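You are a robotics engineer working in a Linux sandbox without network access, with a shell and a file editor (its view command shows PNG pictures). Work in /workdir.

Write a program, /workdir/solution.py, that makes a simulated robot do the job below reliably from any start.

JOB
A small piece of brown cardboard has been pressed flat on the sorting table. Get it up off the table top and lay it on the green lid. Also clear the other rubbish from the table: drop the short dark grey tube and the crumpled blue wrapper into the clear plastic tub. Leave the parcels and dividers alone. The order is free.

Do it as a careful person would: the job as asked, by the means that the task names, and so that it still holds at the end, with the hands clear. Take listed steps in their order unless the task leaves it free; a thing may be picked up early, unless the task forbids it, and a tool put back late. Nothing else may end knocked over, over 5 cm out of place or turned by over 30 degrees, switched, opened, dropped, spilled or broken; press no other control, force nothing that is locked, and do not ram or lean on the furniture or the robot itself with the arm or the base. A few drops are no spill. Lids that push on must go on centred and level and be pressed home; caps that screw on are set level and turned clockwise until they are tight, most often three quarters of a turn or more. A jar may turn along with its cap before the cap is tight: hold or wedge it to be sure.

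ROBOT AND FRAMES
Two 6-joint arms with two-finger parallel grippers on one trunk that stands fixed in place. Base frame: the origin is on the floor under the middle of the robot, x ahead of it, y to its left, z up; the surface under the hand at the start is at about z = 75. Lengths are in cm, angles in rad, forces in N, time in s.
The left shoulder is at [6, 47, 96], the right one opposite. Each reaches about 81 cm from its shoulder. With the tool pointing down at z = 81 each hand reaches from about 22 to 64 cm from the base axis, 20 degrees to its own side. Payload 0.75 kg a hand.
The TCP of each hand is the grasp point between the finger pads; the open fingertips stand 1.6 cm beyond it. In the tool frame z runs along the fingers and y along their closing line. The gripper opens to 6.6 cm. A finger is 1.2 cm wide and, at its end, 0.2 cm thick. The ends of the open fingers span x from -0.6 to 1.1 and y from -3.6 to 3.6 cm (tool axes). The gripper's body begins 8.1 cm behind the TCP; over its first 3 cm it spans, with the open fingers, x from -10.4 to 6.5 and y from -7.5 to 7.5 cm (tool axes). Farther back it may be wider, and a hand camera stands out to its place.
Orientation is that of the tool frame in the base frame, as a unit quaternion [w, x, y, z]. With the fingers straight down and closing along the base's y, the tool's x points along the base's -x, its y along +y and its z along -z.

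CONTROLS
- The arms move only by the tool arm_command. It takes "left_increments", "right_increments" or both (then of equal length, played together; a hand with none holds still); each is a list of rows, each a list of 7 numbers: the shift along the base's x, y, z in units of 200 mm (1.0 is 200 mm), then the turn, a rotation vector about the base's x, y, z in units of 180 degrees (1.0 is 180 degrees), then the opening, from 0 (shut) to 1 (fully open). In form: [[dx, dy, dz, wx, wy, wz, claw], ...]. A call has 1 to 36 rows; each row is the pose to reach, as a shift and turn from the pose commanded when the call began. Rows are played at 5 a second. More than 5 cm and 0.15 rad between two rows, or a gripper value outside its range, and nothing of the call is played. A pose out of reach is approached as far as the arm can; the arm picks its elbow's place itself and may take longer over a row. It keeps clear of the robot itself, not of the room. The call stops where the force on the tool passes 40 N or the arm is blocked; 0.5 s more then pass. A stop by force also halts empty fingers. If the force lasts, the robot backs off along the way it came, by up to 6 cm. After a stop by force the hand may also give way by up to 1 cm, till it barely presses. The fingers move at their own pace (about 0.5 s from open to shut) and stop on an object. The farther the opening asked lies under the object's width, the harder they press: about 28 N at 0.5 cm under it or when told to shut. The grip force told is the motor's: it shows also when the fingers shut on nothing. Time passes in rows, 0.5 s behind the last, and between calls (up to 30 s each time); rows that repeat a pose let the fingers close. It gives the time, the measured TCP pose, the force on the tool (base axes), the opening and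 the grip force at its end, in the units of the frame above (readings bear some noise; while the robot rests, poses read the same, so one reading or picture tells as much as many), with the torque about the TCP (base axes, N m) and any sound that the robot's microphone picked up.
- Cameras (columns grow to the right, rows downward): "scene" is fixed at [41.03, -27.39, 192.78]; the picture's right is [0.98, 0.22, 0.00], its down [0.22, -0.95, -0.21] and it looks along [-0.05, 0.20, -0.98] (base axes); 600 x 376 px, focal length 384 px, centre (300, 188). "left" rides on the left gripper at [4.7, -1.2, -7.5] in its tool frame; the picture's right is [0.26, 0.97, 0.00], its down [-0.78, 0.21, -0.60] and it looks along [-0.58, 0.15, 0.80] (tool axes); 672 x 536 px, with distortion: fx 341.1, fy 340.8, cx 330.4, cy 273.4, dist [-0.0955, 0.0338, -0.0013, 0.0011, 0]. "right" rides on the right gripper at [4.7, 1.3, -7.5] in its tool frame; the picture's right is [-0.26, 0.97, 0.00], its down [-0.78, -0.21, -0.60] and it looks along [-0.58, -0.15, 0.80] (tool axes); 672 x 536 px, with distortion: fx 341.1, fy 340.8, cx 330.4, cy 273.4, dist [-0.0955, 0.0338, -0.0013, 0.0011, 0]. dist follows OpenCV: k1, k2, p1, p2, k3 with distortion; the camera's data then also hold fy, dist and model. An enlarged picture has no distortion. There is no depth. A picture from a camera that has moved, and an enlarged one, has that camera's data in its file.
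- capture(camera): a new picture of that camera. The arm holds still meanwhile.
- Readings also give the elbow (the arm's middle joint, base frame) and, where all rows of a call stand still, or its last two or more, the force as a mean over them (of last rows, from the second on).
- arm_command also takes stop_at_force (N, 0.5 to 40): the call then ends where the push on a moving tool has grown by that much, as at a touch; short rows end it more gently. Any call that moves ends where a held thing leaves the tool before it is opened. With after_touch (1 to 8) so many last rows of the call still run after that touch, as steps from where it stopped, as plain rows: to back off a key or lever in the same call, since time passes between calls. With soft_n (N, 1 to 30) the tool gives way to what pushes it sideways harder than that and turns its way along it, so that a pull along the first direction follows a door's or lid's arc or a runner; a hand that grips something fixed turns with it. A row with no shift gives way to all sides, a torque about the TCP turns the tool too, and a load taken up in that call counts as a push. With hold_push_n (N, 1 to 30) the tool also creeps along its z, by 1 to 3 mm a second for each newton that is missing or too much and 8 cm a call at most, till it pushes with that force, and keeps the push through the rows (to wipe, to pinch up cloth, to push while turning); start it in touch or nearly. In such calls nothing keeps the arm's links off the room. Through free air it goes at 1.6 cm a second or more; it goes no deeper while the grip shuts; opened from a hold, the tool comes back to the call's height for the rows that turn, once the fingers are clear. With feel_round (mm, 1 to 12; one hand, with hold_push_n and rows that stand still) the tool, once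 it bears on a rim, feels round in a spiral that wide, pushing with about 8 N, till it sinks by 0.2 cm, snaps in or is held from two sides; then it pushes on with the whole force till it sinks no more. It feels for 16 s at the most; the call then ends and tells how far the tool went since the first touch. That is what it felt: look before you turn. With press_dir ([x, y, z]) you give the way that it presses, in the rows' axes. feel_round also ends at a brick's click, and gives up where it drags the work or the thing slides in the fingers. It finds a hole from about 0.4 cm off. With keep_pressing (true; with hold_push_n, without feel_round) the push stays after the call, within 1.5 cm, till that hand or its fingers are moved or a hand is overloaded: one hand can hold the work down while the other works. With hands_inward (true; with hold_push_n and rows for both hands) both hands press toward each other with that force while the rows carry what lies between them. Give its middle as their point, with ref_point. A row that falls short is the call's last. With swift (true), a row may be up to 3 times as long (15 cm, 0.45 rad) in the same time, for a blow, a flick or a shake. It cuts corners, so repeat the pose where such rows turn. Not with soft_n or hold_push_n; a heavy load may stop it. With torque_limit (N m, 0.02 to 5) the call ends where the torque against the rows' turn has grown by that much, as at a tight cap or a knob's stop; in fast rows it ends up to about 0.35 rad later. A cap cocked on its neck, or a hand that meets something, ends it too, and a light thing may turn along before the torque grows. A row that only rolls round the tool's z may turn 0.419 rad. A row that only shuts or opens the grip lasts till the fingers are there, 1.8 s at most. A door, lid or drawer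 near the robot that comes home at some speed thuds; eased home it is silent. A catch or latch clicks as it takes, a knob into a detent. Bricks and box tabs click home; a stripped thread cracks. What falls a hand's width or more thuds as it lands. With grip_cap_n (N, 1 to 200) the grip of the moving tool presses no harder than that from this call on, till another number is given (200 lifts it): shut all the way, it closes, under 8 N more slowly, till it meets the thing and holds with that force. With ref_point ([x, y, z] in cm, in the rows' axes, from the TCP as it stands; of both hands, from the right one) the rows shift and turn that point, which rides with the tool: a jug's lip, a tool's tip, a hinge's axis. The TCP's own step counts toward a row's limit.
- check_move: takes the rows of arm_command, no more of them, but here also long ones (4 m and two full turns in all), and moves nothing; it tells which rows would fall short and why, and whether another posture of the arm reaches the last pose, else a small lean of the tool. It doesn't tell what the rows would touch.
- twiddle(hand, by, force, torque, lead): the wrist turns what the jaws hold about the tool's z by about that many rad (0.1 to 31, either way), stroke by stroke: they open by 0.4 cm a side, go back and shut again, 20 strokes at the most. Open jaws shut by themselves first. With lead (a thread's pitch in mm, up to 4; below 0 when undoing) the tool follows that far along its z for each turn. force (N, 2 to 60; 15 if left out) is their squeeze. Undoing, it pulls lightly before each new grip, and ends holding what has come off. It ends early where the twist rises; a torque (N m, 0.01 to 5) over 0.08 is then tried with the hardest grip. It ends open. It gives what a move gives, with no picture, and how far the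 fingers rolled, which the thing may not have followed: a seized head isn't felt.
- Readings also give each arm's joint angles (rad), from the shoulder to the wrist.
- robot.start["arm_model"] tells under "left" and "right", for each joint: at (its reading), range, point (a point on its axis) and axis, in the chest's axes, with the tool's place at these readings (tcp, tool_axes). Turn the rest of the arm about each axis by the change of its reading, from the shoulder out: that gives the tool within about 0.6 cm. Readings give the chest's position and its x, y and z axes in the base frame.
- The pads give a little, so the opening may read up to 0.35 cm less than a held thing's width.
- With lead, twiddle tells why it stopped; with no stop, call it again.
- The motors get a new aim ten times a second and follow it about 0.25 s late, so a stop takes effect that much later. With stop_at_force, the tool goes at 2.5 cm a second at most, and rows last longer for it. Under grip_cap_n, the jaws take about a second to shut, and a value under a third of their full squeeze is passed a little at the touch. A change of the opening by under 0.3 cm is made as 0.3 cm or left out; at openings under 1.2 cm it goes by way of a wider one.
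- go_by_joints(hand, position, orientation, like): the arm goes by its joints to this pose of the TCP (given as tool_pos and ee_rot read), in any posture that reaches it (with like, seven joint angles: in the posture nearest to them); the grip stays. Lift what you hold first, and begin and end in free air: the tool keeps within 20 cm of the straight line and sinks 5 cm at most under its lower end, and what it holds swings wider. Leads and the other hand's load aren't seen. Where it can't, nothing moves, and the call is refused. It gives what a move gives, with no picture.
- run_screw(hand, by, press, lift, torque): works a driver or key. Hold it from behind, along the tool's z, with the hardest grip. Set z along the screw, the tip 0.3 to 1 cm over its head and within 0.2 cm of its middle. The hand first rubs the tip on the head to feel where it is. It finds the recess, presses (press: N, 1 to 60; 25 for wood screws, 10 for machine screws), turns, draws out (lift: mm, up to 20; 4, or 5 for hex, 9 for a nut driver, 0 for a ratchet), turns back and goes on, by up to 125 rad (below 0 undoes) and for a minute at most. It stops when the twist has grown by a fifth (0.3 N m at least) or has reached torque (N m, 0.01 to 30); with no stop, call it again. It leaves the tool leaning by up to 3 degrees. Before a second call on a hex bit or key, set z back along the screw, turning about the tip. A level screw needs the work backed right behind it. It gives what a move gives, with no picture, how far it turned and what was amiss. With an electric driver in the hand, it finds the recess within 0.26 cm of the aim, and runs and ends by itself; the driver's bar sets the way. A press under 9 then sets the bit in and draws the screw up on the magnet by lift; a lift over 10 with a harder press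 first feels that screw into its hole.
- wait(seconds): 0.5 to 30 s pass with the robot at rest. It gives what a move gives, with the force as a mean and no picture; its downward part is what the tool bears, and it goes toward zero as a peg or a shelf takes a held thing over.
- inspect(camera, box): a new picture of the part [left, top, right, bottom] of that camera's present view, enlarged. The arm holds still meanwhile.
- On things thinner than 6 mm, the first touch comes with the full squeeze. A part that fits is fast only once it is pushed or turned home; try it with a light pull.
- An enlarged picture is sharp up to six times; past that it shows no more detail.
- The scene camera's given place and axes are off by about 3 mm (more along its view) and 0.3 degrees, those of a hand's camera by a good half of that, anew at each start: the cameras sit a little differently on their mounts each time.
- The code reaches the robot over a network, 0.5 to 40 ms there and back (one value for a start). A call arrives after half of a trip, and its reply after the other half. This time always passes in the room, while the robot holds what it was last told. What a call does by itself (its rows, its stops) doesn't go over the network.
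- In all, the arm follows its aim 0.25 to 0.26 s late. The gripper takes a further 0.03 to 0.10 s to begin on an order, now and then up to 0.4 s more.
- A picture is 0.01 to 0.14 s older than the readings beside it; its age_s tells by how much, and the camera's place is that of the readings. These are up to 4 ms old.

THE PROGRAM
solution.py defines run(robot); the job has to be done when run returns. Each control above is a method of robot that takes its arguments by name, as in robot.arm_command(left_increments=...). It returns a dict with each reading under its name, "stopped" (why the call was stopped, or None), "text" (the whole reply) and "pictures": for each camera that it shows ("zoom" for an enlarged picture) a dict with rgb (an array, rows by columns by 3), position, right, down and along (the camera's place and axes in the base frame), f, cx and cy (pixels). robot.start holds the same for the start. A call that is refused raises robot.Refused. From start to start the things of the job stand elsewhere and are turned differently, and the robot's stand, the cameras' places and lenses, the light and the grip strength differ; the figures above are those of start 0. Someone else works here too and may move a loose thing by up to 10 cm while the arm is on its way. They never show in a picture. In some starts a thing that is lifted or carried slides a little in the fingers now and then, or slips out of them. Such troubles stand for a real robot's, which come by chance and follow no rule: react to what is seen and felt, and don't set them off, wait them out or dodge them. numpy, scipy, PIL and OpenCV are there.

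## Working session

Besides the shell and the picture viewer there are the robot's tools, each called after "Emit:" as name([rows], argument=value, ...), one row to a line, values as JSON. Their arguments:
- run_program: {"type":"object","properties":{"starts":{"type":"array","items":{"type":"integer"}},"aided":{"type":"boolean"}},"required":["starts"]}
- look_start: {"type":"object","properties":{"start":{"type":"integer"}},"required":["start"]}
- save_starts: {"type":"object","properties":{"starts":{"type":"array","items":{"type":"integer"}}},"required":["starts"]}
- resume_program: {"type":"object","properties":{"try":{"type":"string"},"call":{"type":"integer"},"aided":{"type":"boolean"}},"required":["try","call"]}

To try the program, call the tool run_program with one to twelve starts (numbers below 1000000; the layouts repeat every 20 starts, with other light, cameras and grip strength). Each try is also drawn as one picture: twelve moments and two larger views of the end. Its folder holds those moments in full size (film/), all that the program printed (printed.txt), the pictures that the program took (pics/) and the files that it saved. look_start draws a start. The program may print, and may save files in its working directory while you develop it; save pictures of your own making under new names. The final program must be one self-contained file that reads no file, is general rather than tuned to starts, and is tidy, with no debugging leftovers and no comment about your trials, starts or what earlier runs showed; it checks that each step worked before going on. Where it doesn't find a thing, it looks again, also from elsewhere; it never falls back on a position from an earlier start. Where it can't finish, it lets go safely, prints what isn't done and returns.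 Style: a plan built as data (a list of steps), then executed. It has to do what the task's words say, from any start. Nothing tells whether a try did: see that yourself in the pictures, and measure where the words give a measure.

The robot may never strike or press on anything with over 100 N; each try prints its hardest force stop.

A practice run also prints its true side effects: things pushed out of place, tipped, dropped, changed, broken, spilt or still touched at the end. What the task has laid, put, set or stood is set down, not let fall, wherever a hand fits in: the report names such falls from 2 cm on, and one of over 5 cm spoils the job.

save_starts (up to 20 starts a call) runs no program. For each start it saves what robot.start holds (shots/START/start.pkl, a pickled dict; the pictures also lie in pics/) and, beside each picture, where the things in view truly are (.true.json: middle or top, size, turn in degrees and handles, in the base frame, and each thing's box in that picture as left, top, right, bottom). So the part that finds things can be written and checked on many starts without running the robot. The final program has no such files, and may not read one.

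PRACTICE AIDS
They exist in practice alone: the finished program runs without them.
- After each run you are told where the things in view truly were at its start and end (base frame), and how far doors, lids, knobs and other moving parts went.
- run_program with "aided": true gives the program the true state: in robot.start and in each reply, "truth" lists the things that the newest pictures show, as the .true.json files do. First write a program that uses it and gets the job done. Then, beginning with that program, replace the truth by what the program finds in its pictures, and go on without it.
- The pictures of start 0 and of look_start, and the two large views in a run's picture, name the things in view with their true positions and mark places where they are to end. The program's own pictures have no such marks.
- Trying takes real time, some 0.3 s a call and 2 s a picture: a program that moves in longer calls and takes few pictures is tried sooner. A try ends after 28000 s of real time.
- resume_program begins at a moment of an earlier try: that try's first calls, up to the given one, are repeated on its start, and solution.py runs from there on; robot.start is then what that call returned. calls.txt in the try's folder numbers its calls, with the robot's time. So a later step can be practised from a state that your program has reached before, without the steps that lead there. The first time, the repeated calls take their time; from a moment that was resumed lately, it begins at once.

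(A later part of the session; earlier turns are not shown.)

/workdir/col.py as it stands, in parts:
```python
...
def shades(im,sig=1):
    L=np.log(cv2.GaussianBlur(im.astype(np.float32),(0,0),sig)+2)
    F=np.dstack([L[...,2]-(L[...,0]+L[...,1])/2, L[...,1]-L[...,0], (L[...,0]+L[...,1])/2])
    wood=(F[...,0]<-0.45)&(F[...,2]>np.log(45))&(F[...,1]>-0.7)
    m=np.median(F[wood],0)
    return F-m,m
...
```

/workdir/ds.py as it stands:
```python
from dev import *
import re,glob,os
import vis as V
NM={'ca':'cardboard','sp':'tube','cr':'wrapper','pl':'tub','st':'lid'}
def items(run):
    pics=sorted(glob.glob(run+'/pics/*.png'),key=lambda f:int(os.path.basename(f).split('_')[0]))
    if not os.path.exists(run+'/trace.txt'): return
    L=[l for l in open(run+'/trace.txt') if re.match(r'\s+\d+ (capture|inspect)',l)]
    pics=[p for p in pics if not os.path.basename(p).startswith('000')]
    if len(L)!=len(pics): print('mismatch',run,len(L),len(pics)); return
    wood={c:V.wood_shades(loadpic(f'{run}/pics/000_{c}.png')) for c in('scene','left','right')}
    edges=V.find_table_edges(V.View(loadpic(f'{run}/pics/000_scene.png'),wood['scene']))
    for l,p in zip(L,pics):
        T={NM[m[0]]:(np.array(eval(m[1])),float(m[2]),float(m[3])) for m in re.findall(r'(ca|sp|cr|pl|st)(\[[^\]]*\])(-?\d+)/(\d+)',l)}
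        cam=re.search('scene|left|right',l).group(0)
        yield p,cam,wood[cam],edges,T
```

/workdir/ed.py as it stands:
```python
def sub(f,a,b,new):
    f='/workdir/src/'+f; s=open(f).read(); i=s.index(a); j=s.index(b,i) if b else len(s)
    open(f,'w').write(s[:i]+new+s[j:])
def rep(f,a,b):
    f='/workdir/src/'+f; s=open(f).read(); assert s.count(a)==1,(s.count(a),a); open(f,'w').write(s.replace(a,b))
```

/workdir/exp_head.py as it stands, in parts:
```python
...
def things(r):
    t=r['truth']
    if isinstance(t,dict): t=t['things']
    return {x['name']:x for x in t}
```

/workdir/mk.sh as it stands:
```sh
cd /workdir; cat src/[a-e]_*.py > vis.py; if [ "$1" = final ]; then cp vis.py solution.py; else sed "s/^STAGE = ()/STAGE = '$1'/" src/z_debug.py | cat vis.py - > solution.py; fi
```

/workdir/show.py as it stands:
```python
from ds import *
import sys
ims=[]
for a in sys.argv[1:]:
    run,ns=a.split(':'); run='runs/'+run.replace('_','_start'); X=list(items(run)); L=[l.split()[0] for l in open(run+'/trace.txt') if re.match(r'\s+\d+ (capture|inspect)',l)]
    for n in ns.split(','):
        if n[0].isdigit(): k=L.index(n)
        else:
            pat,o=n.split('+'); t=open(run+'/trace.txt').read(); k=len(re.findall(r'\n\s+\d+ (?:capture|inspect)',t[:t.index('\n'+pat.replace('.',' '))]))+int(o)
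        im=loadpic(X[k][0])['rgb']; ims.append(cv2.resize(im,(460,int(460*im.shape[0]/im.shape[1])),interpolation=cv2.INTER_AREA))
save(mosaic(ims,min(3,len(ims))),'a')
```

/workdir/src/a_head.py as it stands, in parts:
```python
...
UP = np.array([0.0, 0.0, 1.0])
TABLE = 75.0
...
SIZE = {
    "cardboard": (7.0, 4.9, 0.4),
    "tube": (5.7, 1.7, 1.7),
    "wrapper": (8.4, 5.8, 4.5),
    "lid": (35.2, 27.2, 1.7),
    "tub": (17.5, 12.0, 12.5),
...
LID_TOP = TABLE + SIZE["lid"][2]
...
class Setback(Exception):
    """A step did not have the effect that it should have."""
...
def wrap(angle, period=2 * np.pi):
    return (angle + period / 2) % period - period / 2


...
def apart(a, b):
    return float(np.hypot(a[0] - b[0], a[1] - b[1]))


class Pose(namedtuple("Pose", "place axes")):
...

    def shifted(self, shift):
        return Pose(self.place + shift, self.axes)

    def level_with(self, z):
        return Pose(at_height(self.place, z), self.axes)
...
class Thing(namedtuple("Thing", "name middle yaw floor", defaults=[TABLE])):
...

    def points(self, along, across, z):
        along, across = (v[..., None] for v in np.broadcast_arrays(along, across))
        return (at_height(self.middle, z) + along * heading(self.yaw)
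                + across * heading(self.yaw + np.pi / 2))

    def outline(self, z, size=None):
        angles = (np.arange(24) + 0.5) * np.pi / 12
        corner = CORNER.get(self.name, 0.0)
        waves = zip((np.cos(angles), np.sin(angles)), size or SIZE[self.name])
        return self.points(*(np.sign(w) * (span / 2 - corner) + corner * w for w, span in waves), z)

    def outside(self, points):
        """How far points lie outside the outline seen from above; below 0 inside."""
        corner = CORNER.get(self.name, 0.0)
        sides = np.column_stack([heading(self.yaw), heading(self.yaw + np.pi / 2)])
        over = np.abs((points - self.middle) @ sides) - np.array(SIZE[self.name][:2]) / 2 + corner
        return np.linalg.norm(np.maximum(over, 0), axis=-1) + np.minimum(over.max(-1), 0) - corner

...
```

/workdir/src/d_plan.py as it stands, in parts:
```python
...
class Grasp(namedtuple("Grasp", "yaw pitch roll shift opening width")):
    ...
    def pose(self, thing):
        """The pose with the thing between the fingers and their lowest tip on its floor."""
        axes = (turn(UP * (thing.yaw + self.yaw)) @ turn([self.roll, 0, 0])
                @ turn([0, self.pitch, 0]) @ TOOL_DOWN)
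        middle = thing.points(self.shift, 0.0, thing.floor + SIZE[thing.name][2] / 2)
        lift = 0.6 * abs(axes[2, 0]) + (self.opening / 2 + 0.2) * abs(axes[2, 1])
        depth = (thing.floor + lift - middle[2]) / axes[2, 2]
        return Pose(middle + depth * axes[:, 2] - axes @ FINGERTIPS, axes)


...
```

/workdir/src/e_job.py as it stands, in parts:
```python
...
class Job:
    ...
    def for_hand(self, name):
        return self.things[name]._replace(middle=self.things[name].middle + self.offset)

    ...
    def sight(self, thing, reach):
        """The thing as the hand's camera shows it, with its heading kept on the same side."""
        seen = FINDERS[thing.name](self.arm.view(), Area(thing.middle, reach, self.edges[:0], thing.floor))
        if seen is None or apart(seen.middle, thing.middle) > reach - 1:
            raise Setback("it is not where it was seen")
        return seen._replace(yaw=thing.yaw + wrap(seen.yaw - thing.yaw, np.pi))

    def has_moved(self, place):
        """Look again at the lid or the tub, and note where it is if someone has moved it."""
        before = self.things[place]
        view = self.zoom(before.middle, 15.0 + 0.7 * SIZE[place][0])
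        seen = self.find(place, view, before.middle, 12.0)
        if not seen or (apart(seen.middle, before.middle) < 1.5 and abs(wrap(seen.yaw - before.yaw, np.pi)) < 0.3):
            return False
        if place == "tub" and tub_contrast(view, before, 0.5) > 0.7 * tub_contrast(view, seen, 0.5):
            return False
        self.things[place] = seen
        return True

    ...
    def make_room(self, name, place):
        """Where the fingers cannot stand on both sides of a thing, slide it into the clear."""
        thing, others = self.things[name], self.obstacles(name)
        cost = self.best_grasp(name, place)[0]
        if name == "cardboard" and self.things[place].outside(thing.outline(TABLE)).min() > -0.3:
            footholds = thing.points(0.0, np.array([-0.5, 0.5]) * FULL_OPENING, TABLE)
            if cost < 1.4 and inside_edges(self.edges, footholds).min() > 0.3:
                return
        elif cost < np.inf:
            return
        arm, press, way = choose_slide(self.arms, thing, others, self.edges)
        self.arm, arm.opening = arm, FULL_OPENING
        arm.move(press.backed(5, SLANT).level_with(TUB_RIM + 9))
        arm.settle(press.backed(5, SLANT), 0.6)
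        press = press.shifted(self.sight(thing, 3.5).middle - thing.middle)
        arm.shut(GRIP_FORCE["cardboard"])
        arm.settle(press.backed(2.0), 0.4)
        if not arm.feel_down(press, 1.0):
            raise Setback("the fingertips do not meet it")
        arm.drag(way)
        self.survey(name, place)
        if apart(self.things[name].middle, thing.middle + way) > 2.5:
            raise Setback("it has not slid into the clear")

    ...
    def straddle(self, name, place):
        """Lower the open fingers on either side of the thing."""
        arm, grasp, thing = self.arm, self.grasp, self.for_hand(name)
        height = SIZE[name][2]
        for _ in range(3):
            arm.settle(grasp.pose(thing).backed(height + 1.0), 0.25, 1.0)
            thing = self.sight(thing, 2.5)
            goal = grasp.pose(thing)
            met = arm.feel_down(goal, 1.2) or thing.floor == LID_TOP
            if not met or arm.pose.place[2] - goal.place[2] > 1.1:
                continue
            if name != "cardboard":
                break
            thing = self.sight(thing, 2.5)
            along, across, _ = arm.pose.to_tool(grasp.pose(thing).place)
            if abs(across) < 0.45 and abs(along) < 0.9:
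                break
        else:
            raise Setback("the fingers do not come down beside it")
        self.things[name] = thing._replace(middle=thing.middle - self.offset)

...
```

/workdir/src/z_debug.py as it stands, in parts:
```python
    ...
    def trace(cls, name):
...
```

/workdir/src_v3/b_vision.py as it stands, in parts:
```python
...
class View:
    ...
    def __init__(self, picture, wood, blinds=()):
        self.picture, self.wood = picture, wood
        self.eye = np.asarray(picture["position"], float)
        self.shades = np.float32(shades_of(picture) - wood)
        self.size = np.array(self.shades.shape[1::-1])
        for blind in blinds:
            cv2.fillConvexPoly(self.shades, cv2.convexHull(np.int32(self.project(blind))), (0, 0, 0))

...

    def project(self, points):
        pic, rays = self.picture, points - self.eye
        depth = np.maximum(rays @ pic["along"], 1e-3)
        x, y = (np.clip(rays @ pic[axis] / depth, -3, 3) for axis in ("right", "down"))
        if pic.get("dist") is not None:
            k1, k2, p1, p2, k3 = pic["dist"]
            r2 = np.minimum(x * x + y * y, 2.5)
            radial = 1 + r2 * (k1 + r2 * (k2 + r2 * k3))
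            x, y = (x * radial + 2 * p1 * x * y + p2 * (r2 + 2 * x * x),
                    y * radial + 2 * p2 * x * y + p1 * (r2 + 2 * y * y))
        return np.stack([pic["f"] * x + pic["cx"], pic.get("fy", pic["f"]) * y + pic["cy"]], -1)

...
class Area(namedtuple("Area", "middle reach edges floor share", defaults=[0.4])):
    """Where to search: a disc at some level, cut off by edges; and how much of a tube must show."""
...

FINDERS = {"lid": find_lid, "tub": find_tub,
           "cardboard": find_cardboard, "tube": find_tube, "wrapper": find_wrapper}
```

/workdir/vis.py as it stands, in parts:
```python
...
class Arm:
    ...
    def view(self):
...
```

```bash
cd /workdir && cat > trc.sh <<'E'
# compact trace: run pattern lines
awk "/$2/{p=1} p" runs/$1/trace.txt | grep -v "find [a-z]* 49.0\|find lid\|find tub \|inspect scene" | sed 's/  */ /g; s/\[ /[/g; s/miss.*//' | sed "${4:-s/ sp\[.*//}" | awk '/ F \[/{last=$0; next} /feel_down ->/{print last, $3; next} /^feel_down|^recover|^survey/{next} /capture (left|right)/{printf "%s", $0; next} {print}' | cut -c1-150 | head -$3
E
sh trc.sh 019_start114 "^recover" 90
```

```text
 34 capture scene ca[39.6,-17.7,76.2]-85/14 st[55.1,-19.4,75.8]-20/0
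 find cardboard 4.0 [39.29 -17.99 75.4 ] 100.0
make_room cardboard lid
line_up cardboard lid
 39 capture right ca[39.6,-17.7,76.2]-85/14 st[55.1,-19.4,75.8]-20/0 find cardboard 6.5 [40.04 -17.12 75.4 ] 109.0
 43 capture right ca[39.6,-17.7,76.2]-85/14 st[55.1,-19.4,75.8]-20/0 find cardboard 3.5 [39.99 -16.99 75.4 ] 110.5
 45 capture right ca[39.6,-17.7,76.2]-85/14 st[55.1,-19.4,75.8]-20/0 find cardboard 3.5 [40.83 -16.87 75.4 ] 107.0
SETBACK it shifted while the hand came down
 49 capture scene ca[39.6,-17.7,76.2]-85/14 st[55.1,-19.4,75.8]-20/0
 find cardboard 4.0 [39.29 -18. 75.4 ] 100.0
make_room cardboard lid
line_up cardboard lid
 54 capture right ca[39.6,-17.7,76.2]-85/14 st[55.1,-19.4,75.8]-20/0 find cardboard 6.5 [40.03 -17.11 75.4 ] 109.0
 58 capture right ca[39.6,-17.7,76.2]-85/14 st[55.1,-19.4,75.8]-20/0 find cardboard 3.5 [39.97 -17.08 75.4 ] 109.0
 60 capture right ca[39.6,-17.7,76.2]-85/14 st[55.1,-19.4,75.8]-20/0 find cardboard 3.5 [40.82 -16.85 75.4 ] 107.0
SETBACK it shifted while the hand came down
 64 capture scene ca[39.6,-17.7,76.2]-85/14 st[55.1,-19.4,75.8]-20/0
 find cardboard 4.0 [39.29 -18. 75.4 ] 100.0
make_room cardboard lid
line_up cardboard lid
 69 capture right ca[39.6,-17.7,76.2]-85/14 st[55.1,-19.4,75.8]-20/0 find cardboard 6.5 [40.01 -17.16 75.4 ] 107.5
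 73 capture right ca[39.6,-17.7,76.2]-85/14 st[55.1,-19.4,75.8]-20/0 find cardboard 3.5 [39.98 -17.08 75.4 ] 110.5
 75 capture right ca[39.6,-17.7,76.2]-85/14 st[55.1,-19.4,75.8]-20/0 find cardboard 3.5 [40.81 -16.91 75.4 ] 107.0
 grasp right [0. 0. -0.31 0. 6.1 4.9 ] skew [1.15 -3.51 -0.23] offset [1.5 1.16 0. ]
straddle cardboard lid
 77 capture right ca[39.6,-17.7,76.2]-85/14 st[55.1,-19.4,75.8]-20/0 find cardboard 2.5 [40.31 -17.28 75.4 ] 94.0
 86 134.9 r 2 [39.6, -16.91, 77.45] F [-4.5, -5.0, 0.4] g 6.01 0.0  True
 87 capture right ca[39.6,-17.7,76.2]-85/14 st[55.1,-19.4,75.8]-20/0 find cardboard 2.5 [41.1 -18.71 75.4 ] 29.0
SETBACK it is not where it was seen
 92 capture scene ca[39.8,-17.6,76.2]-87/15 st[55.1,-19.4,75.8]-20/0
 find cardboard 4.0 [39.44 -17.98 75.4 ] 97.0
make_room cardboard lid
line_up cardboard lid
 97 capture right ca[39.8,-17.6,76.2]-87/15 st[55.1,-19.4,75.8]-20/0 find cardboard 6.5 [41.96 -16.7 75.4 ] 101.5
 101 capture right ca[39.8,-17.6,76.2]-87/15 st[55.1,-19.4,75.8]-20/0 find cardboard 3.5 [41.32 -16.89 75.4 ] 101.5
 103 capture right ca[39.8,-17.6,76.2]-87/15 st[55.1,-19.4,75.8]-20/0 find cardboard 3.5 [41.23 -16.97 75.4 ] 101.5
 grasp right [0. 0. -0.31 0. 6.1 4.9 ] skew [2.25 -0.78 0.22] offset [1.43 0.9 0. ]
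straddle cardboard lid
 106 capture right ca[39.8,-17.6,76.2]-87/15 st[55.1,-19.4,75.8]-20/0 find cardboard 2.5 [41.23 -16.93 75.4 ] 104.5
 111 168.1 r 2 [40.28, -16.84, 78.11] F [-1.7, -2.6, -0.6] g 6.03 0.7  True
 112 capture right ca[39.6,-17.7,76.7]-87/39 st[55.1,-19.4,75.8]-20/0 find cardboard 2.5 [40.6 -16.74 75.4 ] 98.5
 115 capture right ca[39.3,-17.7,76.1]-98/15 st[55.1,-19.4,75.8]-20/0 find cardboard 2.5 [39.92 -17.39 75.4 ] 82.5
 124 179.8 r 2 [39.14, -16.86, 77.64] F [-3.9, -6.5, 0.0] g 6.01 0.0  True
 125 capture right ca[39.3,-17.7,76.1]-98/15 st[55.1,-19.4,75.8]-20/0 find cardboard 2.5 [41.13 -17.24 75.4 ] 91.5
 128 capture right ca[39.4,-17.7,76.1]-99/15 st[55.1,-19.4,75.8]-20/0 find cardboard 2.5 [40.29 -17.28 75.4 ] 88.5
 137 190.7 r 2 [39.68, -16.87, 77.68] F [-3.9, -4.9, -0.8] g 6.01 0.0  True
 138 capture right ca[39.4,-17.7,76.1]-99/15 st[55.1,-19.4,75.8]-20/0 find cardboard 2.5 [41.04 -17.2 75.4 ] 90.0
SETBACK the fingers do not come down beside it
 143 capture scene ca[39.6,-17.6,76.1]-101/16 st[55.1,-19.4,75.8]-20/0
 find cardboard 4.0 [39.32 -17.95 75.4 ] 84.5
make_room cardboard lid
line_up cardboard lid
 148 capture right ca[39.6,-17.6,76.1]-101/16 st[55.1,-19.4,75.8]-20/0 find cardboard 6.5 [41.01 -17.23 75.4 ] 87.0
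 152 capture right ca[39.6,-17.6,76.1]-101/16 st[55.1,-19.4,75.8]-20/0 find cardboard 3.5 [40.9 -17.24 75.4 ] 87.0
 154 capture right ca[39.6,-17.6,76.1]-101/16 st[55.1,-19.4,75.8]-20/0 find cardboard 3.5 [41.13 -17.22 75.4 ] 87.0
 grasp right [0. 0. -0.31 0. 6.1 4.9 ] skew [1.96 -1.17 0.14] offset [1.5 0.73 0. ]
straddle cardboard lid
 157 capture right ca[39.6,-17.6,76.1]-101/16 st[55.1,-19.4,75.8]-20/0 find cardboard 2.5 [40.43 -17.35 75.4 ] 76.5
 164 226.1 r 2 [39.75, -16.7, 77.65] F [-7.3, -8.2, 1.5] g 6.01 0.0  True
 165 capture right ca[39.6,-17.6,76.1]-101/16 st[55.1,-19.4,75.8]-20/0 find cardboard 2.5 [41.68 -17.25 75.4 ] 88.5
 168 capture right ca[40.0,-17.7,76.2]-103/18 st[55.1,-19.4,75.8]-20/0 find cardboard 2.5 [40.84 -17.42 75.4 ] 74.0
 178 238.8 r 2 [40.17, -16.69, 77.65] F [1.5, 2.4, 1.1] g 5.98 0.0  True
 179 capture right ca[40.0,-17.7,76.2]-103/18 st[55.1,-19.4,75.8]-20/0 find cardboard 2.5 [42.18 -17.41 75.4 ] 86.0
 182 capture right ca[40.3,-17.9,76.3]-106/21 st[55.1,-19.4,75.8]-20/0 find cardboard 2.5 [41.38 -17.47 75.4 ] 81.5
 191 250.2 r 2 [40.77, -16.79, 77.64] F [-1.4, 0.6, 0.3] g 6.01 0.2  True
 192 capture right ca[40.3,-17.9,76.3]-106/21 st[55.1,-19.4,75.8]-20/0 find cardboard 2.5 [42.38 -17.46 75.4 ] 83.0
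SETBACK the fingers do not come down beside it
 197 capture scene ca[40.4,-17.8,76.3]-110/23 st[55.1,-19.4,75.8]-20/0
 find cardboard 4.0 [40.03 -18.16 75.4 ] 74.5
make_room cardboard lid
line_up cardboard lid
 202 capture right ca[40.4,-17.8,76.3]-110/23 st[55.1,-19.4,75.8]-20/0 find cardboard 6.5 [42.15 -17.58 75.4 ] 75.5
 206 capture right ca[40.4,-17.8,76.3]-110/23 st[55.1,-19.4,75.8]-20/0 find cardboard 3.5 [41.94 -17.62 75.4 ] 75.5
 208 capture right ca[40.4,-17.8,76.3]-110/23 st[55.1,-19.4,75.8]-20/0 find cardboard 3.5 [42.15 -17.54 75.4 ] 77.0
 grasp right [0. 0. -0.31 0. 6.1 4.9 ] skew [2.08 -1.26 0.22] offset [1.5 0.61 0. ]
straddle cardboard lid
 210 capture right ca[40.4,-17.8,76.3]-110/23 st[55.1,-19.4,75.8]-20/0 find cardboard 2.5 [41.6 -17.5 75.4] 81.5
 218 284.6 r 2 [40.99, -16.86, 77.65] F [5.5, 7.6, -0.1] g 6.01 0.1  True
 219 capture right ca[40.4,-17.9,76.2]-115/26 st[55.1,-19.4,75.8]-20/0 find cardboard 2.5 [42.34 -17.56 75.4 ] 70.0
 222 capture right ca[40.5,-17.8,76.2]-115/27 st[55.1,-19.4,75.8]-20/0 find cardboard 2.5 [41.79 -17.64 75.4 ] 70.0
 230 294.9 r 2 [41.12, -17.02, 77.66] F [-4.7, -5.9, -0.9] g 6.01 0.1  True
 231 capture right ca[40.5,-17.8,76.2]-115/27 st[55.1,-19.4,75.8]-20/0 find cardboard 2.5 [42.62 -17.69 75.4 ] 70.0
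 234 capture right ca[40.3,-17.7,76.2]-115/25 st[55.1,-19.4,75.8]-20/0 find cardboard 2.5 [41.67 -17.61 75.4 ] 68.5
 244 306.7 r 2 [41.16, -16.88, 77.67] F [1.5, 3.5, 0.4] g 5.98 0.1  True
 245 capture right ca[37.7,-16.8,77.3]-111/115 st[55.1,-19.4,75.8]-20/0 find cardboard 2.5 None
SETBACK it is not where it was seen
cpu 22.685277642
```

```bash
cd /workdir && python3 show.py 019_114:43,60,77,87,157,165
```

```text
(no output)
```

View /workdir/v/a.png

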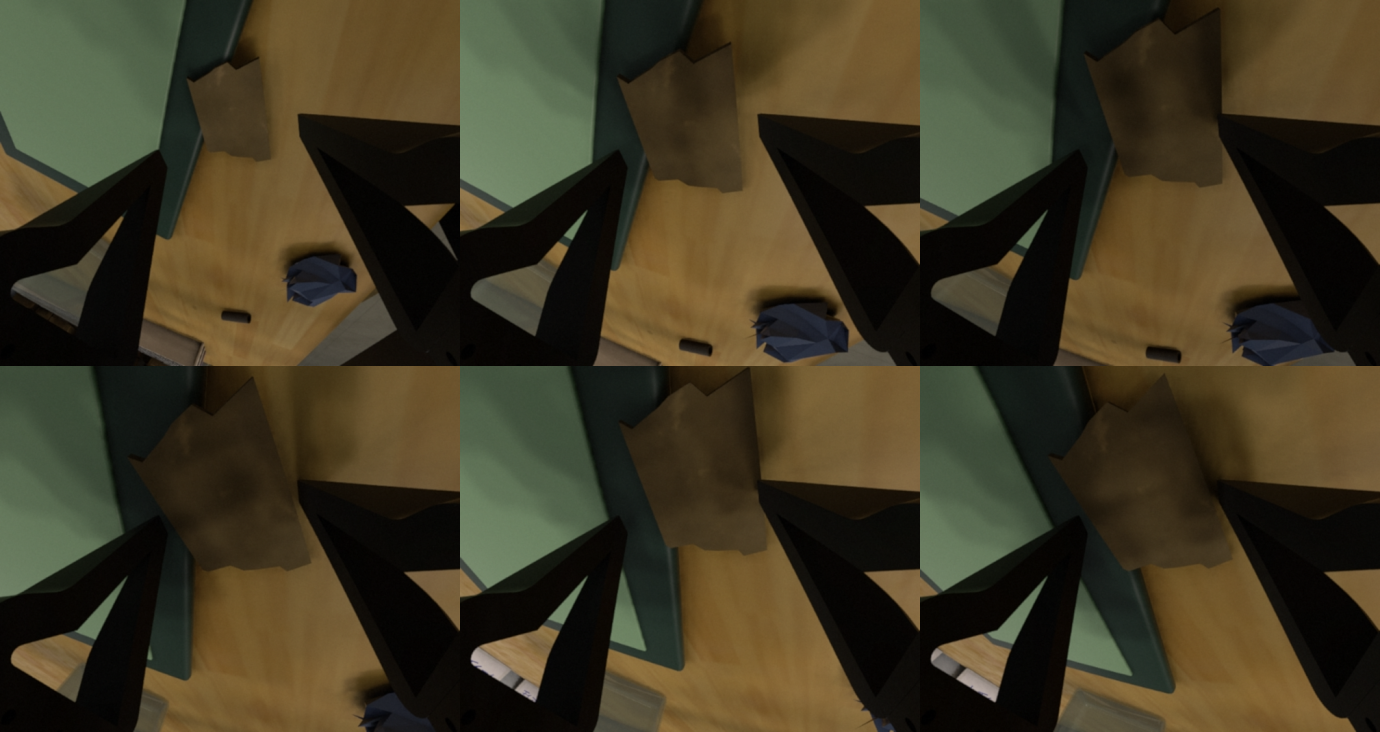

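```bash
cd /workdir && python3 - <<'E'
from ed import *
rep('b_vision.py','''        self.size = np.array(self.shades.shape[1::-1])
''','''        self.size = np.array(self.shades.shape[1::-1])
        self.slope = np.zeros(3)  # points are looked for a x + b y + c higher than they are given
''')
rep('b_vision.py','''        pic, rays = self.picture, points - self.eye
''','''        pic, rays = self.picture, self.raised(points) - self.eye
''')
rep('b_vision.py','''    def project(self, points):
''','''    def raised(self, points):
        return points + (points[..., :2] @ self.slope[:2] + self.slope[2])[..., None] * UP

    def project(self, points):
''')
rep('b_vision.py','''FINDERS = {''','''def slope_of(card, lid):
    """The plane over the table in which the cardboard lies if the lid's rim props it up."""
    corners = card.outline(TABLE)
    gaps = lid.outside(corners)
    if card.floor != TABLE or gaps.min() > -0.3:
        return np.zeros(3)
    heights = (LID_TOP - TABLE) * (1 - gaps / max(gaps.max(), 3.0))
    return np.linalg.lstsq(corners * (1, 1, 0) + UP, heights, rcond=None)[0]


FINDERS = {''')
rep('d_plan.py','middle = thing.points(self.shift, 0.0, thing.floor + SIZE[thing.name][2] / 2)','middle = thing.points(self.shift, 0.0, thing.middle[2])')
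sub('e_job.py','''        seen = FINDERS[thing.name](self.arm.view()''','    def has_moved','''        view = self.arm.view()
        if thing.name == "cardboard":
            view.slope = slope_of(self.things["cardboard"], self.things["lid"])
        seen = FINDERS[thing.name](view, Area(thing.middle, reach, self.edges[:0], thing.floor))
        if seen is None or apart(seen.middle, thing.middle) > reach - 1:
            raise Setback("it is not where it was seen")
        return seen._replace(middle=view.raised(seen.middle), yaw=thing.yaw + wrap(seen.yaw - thing.yaw, np.pi))

''')
rep('e_job.py','''self.things[place].outside(thing.outline(TABLE)).min() > -0.3:''','''not slope_of(thing, self.things[place]).any():''')
E
sh mk.sh "only cardboard"; python3 -c "import solution"; sh trc.sh 019_start112 "^make_room" 40;  sh trc.sh 019_start113 "^recover" 20; sh trc.sh 019_start107 "^recover" 8;  sh trc.sh 019_start115 "^recover" 8; sh trc.sh 019_start117 "^recover" 8
```

```text
make_room cardboard lid
 9 capture right ca[24.3,-15.0,75.2]-90/0 st[58.8,-28.9,75.8]-29/0 find cardboard 3.5 [23.92 -15.19 75.4 ] 90.0
 24 45.4 r 2 [24.71, -15.04, 76.85] F [-6.6, -10.1, 0.7] g 0.03 0.0  True
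 41 capture scene ca[26.6,-22.6,75.2]-87/0 st[58.8,-28.9,75.8]-29/0
 find cardboard 4.0 [25.82 -22.45 75.4 ] 98.5
SETBACK it has not slid into the clear
 45 capture scene ca[26.6,-22.6,75.2]-87/0 st[58.8,-28.9,75.8]-29/0
 find cardboard 4.0 [25.82 -22.44 75.4 ] 98.5
make_room cardboard lid
line_up cardboard lid
 50 capture right ca[26.6,-22.6,75.2]-87/0 st[58.8,-28.9,75.8]-29/0 find cardboard 6.5 [25.96 -22.26 75.4 ] 94.5
 52 capture right ca[26.6,-22.6,75.2]-87/0 st[58.8,-28.9,75.8]-29/0 find cardboard 3.5 [26.42 -22.75 75.4 ] 93.0
 54 capture right ca[26.6,-22.6,75.2]-87/0 st[58.8,-28.9,75.8]-29/0 find cardboard 3.5 [26.7 -22.97 75.4 ] 93.0
 grasp right [0. -0.17 0. 0. 6.6 4.9 ] skew [-4.31 0.25 -1.09] offset [1.11 -0.78 0. ]
straddle cardboard lid
 56 capture right ca[26.6,-22.6,75.2]-87/0 st[58.8,-28.9,75.8]-29/0 find cardboard 2.5 [26.95 -22.83 75.4 ] 93.0
 62 95.1 r 2 [27.07, -22.86, 77.04] F [-3.7, -3.8, 2.4] g 6.6 0.9  True
 63 capture right ca[26.6,-22.6,75.2]-87/0 st[58.8,-28.9,75.8]-29/0 find cardboard 2.5 [26.9 -22.85 75.4 ] 89.5
take cardboard lid
 75 capture scene ca[41.9,-30.2,76.5]-94/17 st[58.8,-28.9,75.8]-29/0
 find cardboard 4.0 [40.83 -30.24 75.4 ] 88.5
make_room cardboard lid
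line_up cardboard lid
 80 capture right ca[41.9,-30.2,76.5]-94/17 st[58.8,-28.9,75.8]-29/0 find cardboard 6.5 [42.22 -31.72 75.4 ] 91.5
 84 capture right ca[41.9,-30.2,76.5]-94/17 st[58.8,-28.9,75.8]-29/0 find cardboard 3.5 [42.51 -31.46 75.4 ] 82.5
 86 capture right ca[41.9,-30.2,76.5]-94/17 st[58.8,-28.9,75.8]-29/0 find cardboard 3.5 [43.73 -31.3 75.4 ] 93.0
 grasp right [0. 0. -0.31 0. 6.1 4.9 ] skew [-5.3 -6.38 -0.72] offset [1.5 -0.91 0. ]
straddle cardboard lid
 89 capture right ca[41.9,-30.2,76.5]-94/17 st[58.8,-28.9,75.8]-29/0 find cardboard 2.5 [43.05 -30.46 75.4 ] 87.0
 99 148.5 r 2 [42.61, -29.95, 77.24] F [7.2, 4.5, 6.4] g 6.05 1.4  True
 100 capture right ca[42.1,-30.2,76.5]-95/18 st[59.0,-28.8,75.8]-29/0 find cardboard 2.5 [43.99 -30.69 75.4 ] 88.5
 103 capture right ca[42.6,-30.3,76.6]-91/5 st[59.0,-28.8,75.8]-29/0 find cardboard 2.5 [44.32 -30.69 75.4 ] 87.0
 109 156.8 r 2 [43.52, -30.23, 78.4] F [-0.9, 0.9, 2.1] g 6.02 0.5  True
 110 capture right ca[43.0,-30.2,76.7]-94/20 st[59.2,-28.8,75.8]-29/0 find cardboard 2.5 [44.92 -30.56 75.4 ] 90.0
take cardboard lid
SETBACK it is not between the fingers, which read 0.0 cm
 117 capture scene ca[43.1,-30.1,76.5]-93/18 st[59.6,-28.8,75.8]-29/0
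 find cardboard 4.0 [41.99 -30.08 75.4 ] 90.0
make_room cardboard lid
line_up cardboard lid
 74 capture scene ca[30.8,-12.9,76.0]-83/12 st[49.3,-23.1,75.8]-102/0
 find cardboard 4.0 [30.78 -12.58 75.4 ] 101.5
make_room cardboard lid
 79 capture right ca[30.8,-12.9,76.0]-83/12 st[49.3,-23.1,75.8]-102/0 find cardboard 3.5 [31.38 -13.06 75.4 ] 104.5
 91 142.2 r 2 [30.75, -11.83, 77.64] F [5.7, 7.8, 3.9] g 0.0 0.1  True
 105 capture scene ca[30.3,-12.5,76.0]-83/19 st[49.3,-23.1,75.8]-102/0
 find cardboard 4.0 [30.36 -12.18 75.4 ] 101.5
SETBACK it has not slid into the clear
 109 capture scene ca[30.3,-12.5,76.0]-83/19 st[49.3,-23.1,75.8]-102/0
 find cardboard 4.0 [30.34 -12.21 75.4 ] 101.5
make_room cardboard lid
 114 capture right ca[30.3,-12.5,76.0]-83/19 st[49.3,-23.1,75.8]-102/0 find cardboard 3.5 [30.93 -12.67 75.4 ] 97.0
 128 193.2 r 2 [30.28, -11.38, 77.56] F [4.4, 6.1, 3.4] g 0.0 5.8  True
 140 capture scene ca[29.1,-11.8,75.2]-86/0 st[49.4,-23.0,75.8]-103/0
 find cardboard 4.0 [29.26 -11.7 75.4 ] 100.0
line_up cardboard lid
 145 capture right ca[29.1,-11.8,75.2]-86/0 st[49.4,-23.0,75.8]-103/0 find cardboard 6.5 [29.25 -12.14 75.4 ] 100.0
 147 capture right ca[29.1,-11.8,75.2]-86/0 st[49.4,-23.0,75.8]-103/0 find cardboard 3.5 [29.28 -12.14 75.4 ] 100.0
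 149 capture right ca[29.1,-11.8,75.2]-86/0 st[49.4,-23.0,75.8]-103/0 find cardboard 3.5 [29.31 -12.16 75.4 ] 100.0
 grasp right [0. 0. 0. 2. 6.6 4.9] skew [-1.7 -0.69 -0.24] offset [0.06 -0.46 0. ]
 36 capture scene ca[48.9,-14.5,76.5]139/19 st[61.3,-23.4,75.8]-11/0
 find cardboard 4.0 [48.51 -14.42 75.4 ] 143.0
make_room cardboard lid
line_up cardboard lid
 41 capture right ca[48.9,-14.5,76.5]139/19 st[61.3,-23.4,75.8]-11/0 find cardboard 6.5 [50.13 -14.8 75.4 ] 153.5
 45 capture right ca[48.9,-14.5,76.5]139/19 st[61.3,-23.4,75.8]-11/0 find cardboard 3.5 [50.1 -14.73 75.4 ] 154.5
 47 capture right ca[46.5,-8.4,75.9]163/11 st[61.3,-23.4,75.8]-11/0 find cardboard 3.5 None
SETBACK it is not where it was seen
 35 capture scene ca[40.4,-30.0,76.5]142/20 st[55.4,-41.7,75.8]-108/0
 find cardboard 4.0 [40.12 -30.43 75.4 ] 138.5
make_room cardboard lid
line_up cardboard lid
 40 capture right ca[40.4,-30.0,76.5]142/20 st[55.4,-41.7,75.8]-108/0 find cardboard 6.5 [41.04 -30.6 75.4 ] 151.5
 44 capture right ca[40.4,-30.0,76.5]142/20 st[55.4,-41.7,75.8]-108/0 find cardboard 3.5 [41.08 -30.55 75.4 ] 150.0
 46 capture right ca[36.0,-26.0,75.2]157/0 st[55.4,-41.7,75.8]-108/0 find cardboard 3.5 [38.19 -27.72 75.4 ] -18.5
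SETBACK it is not where it was seen
 35 capture scene ca[42.9,-30.7,76.1]98/16 st[63.6,-26.8,75.8]-56/0
 find cardboard 4.0 [42.78 -30.13 75.4 ] 104.5
make_room cardboard lid
line_up cardboard lid
 40 capture right ca[42.9,-30.7,76.1]98/16 st[63.6,-26.8,75.8]-56/0 find cardboard 6.5 [43.06 -31.84 75.4 ] 100.0
 44 capture right ca[42.9,-30.7,76.1]98/16 st[63.6,-26.8,75.8]-56/0 find cardboard 3.5 [43.26 -31.71 75.4 ] 98.5
 46 capture right ca[36.6,-29.3,75.2]109/0 st[63.6,-26.8,75.8]-56/0 find cardboard 3.5 None
SETBACK it is not where it was seen
```

```bash
cd /workdir && python3 - <<'E'
from ed import *
rep('e_job.py','''            view.slope = slope_of(self.things["cardboard"], self.things["lid"])
''','''            card, lid = self.things["cardboard"], self.things["lid"]
            view.slope = slope_of(thing, lid.shifted(thing.middle - card.middle))
''')
rep('a_head.py','''    def points(self, along, across, z):''','''    def shifted(self, shift):
        return self._replace(middle=self.middle + shift)

    def points(self, along, across, z):''')
rep('e_job.py','self.things[name]._replace(middle=self.things[name].middle + self.offset)','self.things[name].shifted(self.offset)')
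rep('e_job.py','thing._replace(middle=thing.middle - self.offset)','thing.shifted(-self.offset)')
E
sh mk.sh "only cardboard"; python3 -c "import solution"
```

```text
(no output)
```

Emit:
run_program(starts=[109,110,112,114,118,119,120,121], aided=true)

```text
start 109: the program ran to its end; ended at 117 s after 80 calls; force stops 0; side effects: none; picture: runs/020_start109/film.png
truly, at the start (base frame, cm): cardboard scrap middle [26.6, -29.3, 75.2], turned -123.0 degrees; storage bin lid middle [52.0, -34.7, 75.8], turned -17.0 degrees; spent roll core middle [38.0, 12.0, 75.8], turned -60.0 degrees; plastic tub middle [60.9, -0.6, 81.2], turned -13.0 degrees; crumpled wrapper middle [29.2, 1.1, 77.2], turned -71.0 degrees
truly, at the end (base frame, cm): cardboard scrap middle [54.2, -36.1, 76.9], turned -44.0 degrees; storage bin lid middle [51.7, -35.1, 75.8], turned -17.0 degrees; spent roll core middle [38.0, 12.0, 75.8], turned -60.0 degrees; plastic tub middle [60.9, -0.6, 81.2], turned -13.0 degrees; crumpled wrapper middle [29.2, 1.1, 77.2], turned -71.0 degrees; parcel middle [59.9, 66.3, 88.1], turned -85.0 degrees; parcel middle [58.2, 65.4, 79.5], turned -92.0 degrees
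cardboard, carry_to_lid: staged release 1.6
Done: the tube and the wrapper are in the tub, and the cardboard lies on the lid.

start 110: the program ran to its end; ended at 125 s after 83 calls; force stops 0; side effects: none; picture: runs/020_start110/film.png
truly, at the start (base frame, cm): cardboard scrap middle [30.7, -19.2, 75.2], turned 130.0 degrees; storage bin lid middle [62.1, -15.2, 75.8], turned -18.0 degrees; spent roll core middle [43.0, 27.0, 75.8], turned -60.0 degrees; plastic tub middle [62.2, 14.5, 81.2], turned 88.0 degrees; crumpled wrapper middle [32.9, 8.0, 77.2], turned 113.0 degrees
truly, at the end (base frame, cm): cardboard scrap middle [53.6, -20.6, 76.9], turned 149.0 degrees; storage bin lid middle [62.3, -15.0, 75.8], turned -18.0 degrees; spent roll core middle [43.0, 27.0, 75.8], turned -60.0 degrees; plastic tub middle [62.2, 14.5, 81.2], turned 88.0 degrees; crumpled wrapper middle [32.9, 8.0, 77.2], turned 113.0 degrees
cardboard, carry_to_lid: stopped in row 9 (right hand): the held thing left the tool; the commanded pose is now the measured one
Done: the tube and the wrapper are in the tub, and the cardboard lies on the lid.

start 112: the program ran to its end; ended at 167 s after 115 calls; force stops 0; side effects: none; picture: runs/020_start112/film.png
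truly, at the start (base frame, cm): cardboard scrap middle [24.0, -14.1, 75.2], turned -90.0 degrees; storage bin lid middle [58.8, -28.9, 75.8], turned -29.0 degrees; spent roll core middle [38.0, 22.0, 75.8], turned -60.0 degrees; plastic tub middle [64.3, 13.4, 81.2], turned 160.0 degrees; crumpled wrapper middle [36.3, 6.7, 77.2], turned -85.0 degrees
truly, at the end (base frame, cm): cardboard scrap middle [59.9, -29.6, 76.9], turned -92.0 degrees; storage bin lid middle [58.9, -28.7, 75.8], turned -29.0 degrees; spent roll core middle [38.0, 22.0, 75.8], turned -60.0 degrees; plastic tub middle [64.3, 13.4, 81.2], turned 160.0 degrees; crumpled wrapper middle [36.3, 6.7, 77.2], turned -85.0 degrees; parcel middle [60.1, 72.2, 114.4], turned -97.0 degrees; parcel middle [60.9, 73.9, 105.4], turned -86.0 degrees; parcel middle [60.4, 74.5, 96.5], turned -96.0 degrees; parcel middle [59.9, 76.3, 88.1], turned -85.0 degrees
cardboard, carry_to_lid: staged release 0.7
Done: the tube and the wrapper are in the tub, and the cardboard lies on the lid.

start 114: the program ran to its end; ended at 188 s after 129 calls; force stops 0; side effects: none; picture: runs/020_start114/film.png
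truly, at the start (base frame, cm): cardboard scrap middle [27.7, -22.2, 75.2], turned 0.0 degrees; storage bin lid middle [55.1, -19.4, 75.8], turned -20.0 degrees; spent roll core middle [38.0, 22.0, 75.8], turned -60.0 degrees; plastic tub middle [65.0, 13.8, 81.2], turned -124.0 degrees; crumpled wrapper middle [29.2, 0.6, 77.2], turned 53.0 degrees
truly, at the end (base frame, cm): cardboard scrap middle [52.2, -20.8, 76.9], turned -97.0 degrees; storage bin lid middle [55.1, -19.4, 75.8], turned -20.0 degrees; spent roll core middle [38.0, 22.0, 75.8], turned -60.0 degrees; plastic tub middle [65.0, 13.8, 81.2], turned -124.0 degrees; crumpled wrapper middle [29.2, 0.6, 77.2], turned 53.0 degrees; parcel middle [60.9, 73.9, 105.4], turned -86.0 degrees; parcel middle [60.4, 74.6, 96.5], turned -96.0 degrees; parcel middle [59.9, 76.3, 88.1], turned -85.0 degrees
cardboard, carry_to_lid: staged release 0.7
cardboard, line_up: it is not where it was seen
Done: the tube and the wrapper are in the tub, and the cardboard lies on the lid.

start 118: the program ran to its end; ended at 95 s after 73 calls; force stops 0; side effects: none; picture: runs/020_start118/film.png
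truly, at the start (base frame, cm): cardboard scrap middle [24.6, -17.7, 75.2], turned 137.0 degrees; storage bin lid middle [57.1, -27.0, 75.8], turned -39.0 degrees; spent roll core middle [33.0, 17.0, 75.8], turned -60.0 degrees; plastic tub middle [52.8, 14.3, 81.2], turned -69.0 degrees; crumpled wrapper middle [24.2, 0.9, 77.2], turned 55.0 degrees
truly, at the end (base frame, cm): cardboard scrap middle [55.5, -28.0, 76.9], turned 130.0 degrees; storage bin lid middle [57.1, -27.0, 75.8], turned -39.0 degrees; spent roll core middle [33.0, 17.0, 75.8], turned -60.0 degrees; plastic tub middle [52.8, 14.3, 81.2], turned -69.0 degrees; crumpled wrapper middle [24.2, 0.9, 77.2], turned 55.0 degrees; parcel middle [55.1, 67.2, 114.4], turned -97.0 degrees; parcel middle [55.9, 68.9, 105.4], turned -86.0 degrees; parcel middle [55.4, 69.6, 96.5], turned -96.0 degrees; parcel middle [54.9, 71.3, 88.1], turned -85.0 degrees; parcel middle [53.2, 70.4, 79.5], turned -92.0 degrees
cardboard, carry_to_lid: staged release 1.8
Done: the tube and the wrapper are in the tub, and the cardboard lies on the lid.

start 119: the program ran to its end; ended at 109 s after 79 calls; force stops 0; side effects: none; picture: runs/020_start119/film.png
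truly, at the start (base frame, cm): cardboard scrap middle [32.0, -13.8, 75.2], turned 112.0 degrees; storage bin lid middle [64.4, -26.5, 75.8], turned 54.0 degrees; spent roll core middle [43.0, 27.0, 75.8], turned -60.0 degrees; plastic tub middle [60.3, 26.6, 81.2], turned -94.0 degrees; crumpled wrapper middle [31.6, 4.4, 77.2], turned -92.0 degrees
truly, at the end (base frame, cm): cardboard scrap middle [56.9, -29.3, 76.9], turned 168.0 degrees; storage bin lid middle [64.4, -26.8, 75.8], turned 53.0 degrees; spent roll core middle [43.0, 27.0, 75.8], turned -60.0 degrees; plastic tub middle [60.3, 26.6, 81.2], turned -94.0 degrees; crumpled wrapper middle [31.6, 4.4, 77.2], turned -92.0 degrees
cardboard, carry_to_lid: staged release -1.1
Done: the tube and the wrapper are in the tub, and the cardboard lies on the lid.

start 120: the program ran to its end; ended at 158 s after 112 calls; force stops 0; side effects: none; picture: runs/020_start120/film.png
truly, at the start (base frame, cm): cardboard scrap middle [30.1, -14.2, 75.2], turned -157.0 degrees; storage bin lid middle [55.2, -20.3, 75.8], turned -170.0 degrees; spent roll core middle [43.0, 27.0, 75.8], turned -60.0 degrees; plastic tub middle [61.0, 18.4, 81.2], turned 109.0 degrees; crumpled wrapper middle [31.0, 2.1, 77.2], turned -169.0 degrees
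truly, at the end (base frame, cm): cardboard scrap middle [52.9, -20.8, 76.9], turned -90.0 degrees; storage bin lid middle [55.1, -20.3, 75.8], turned -170.0 degrees; spent roll core middle [43.0, 27.0, 75.8], turned -60.0 degrees; plastic tub middle [61.0, 18.4, 81.2], turned 109.0 degrees; crumpled wrapper middle [31.0, 2.1, 77.2], turned -169.0 degrees
cardboard, carry_to_lid: staged release 2.1
Done: the tube and the wrapper are in the tub, and the cardboard lies on the lid.

start 121: the program ran to its end; ended at 109 s after 81 calls; force stops 0; side effects: none; picture: runs/020_start121/film.png
truly, at the start (base frame, cm): cardboard scrap middle [26.2, -29.9, 75.2], turned -108.0 degrees; storage bin lid middle [56.4, -29.0, 75.8], turned -10.0 degrees; spent roll core middle [33.0, 17.0, 75.8], turned -60.0 degrees; plastic tub middle [53.1, 12.1, 81.2], turned -112.0 degrees; crumpled wrapper middle [24.1, -6.5, 77.2], turned 149.0 degrees
truly, at the end (base frame, cm): cardboard scrap middle [57.4, -29.5, 76.9], turned -48.0 degrees; storage bin lid middle [56.2, -29.4, 75.8], turned -10.0 degrees; spent roll core middle [33.0, 17.0, 75.8], turned -60.0 degrees; plastic tub middle [53.1, 12.1, 81.2], turned -112.0 degrees; crumpled wrapper middle [24.1, -6.5, 77.2], turned 149.0 degrees; parcel middle [53.2, 70.4, 79.5], turned -92.0 degrees
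cardboard, carry_to_lid: staged release 2.1
Done: the tube and the wrapper are in the tub, and the cardboard lies on the lid.
```

```bash
cd /workdir && sh mk.sh; python3 -c "import solution"
```

```text
(no output)
```

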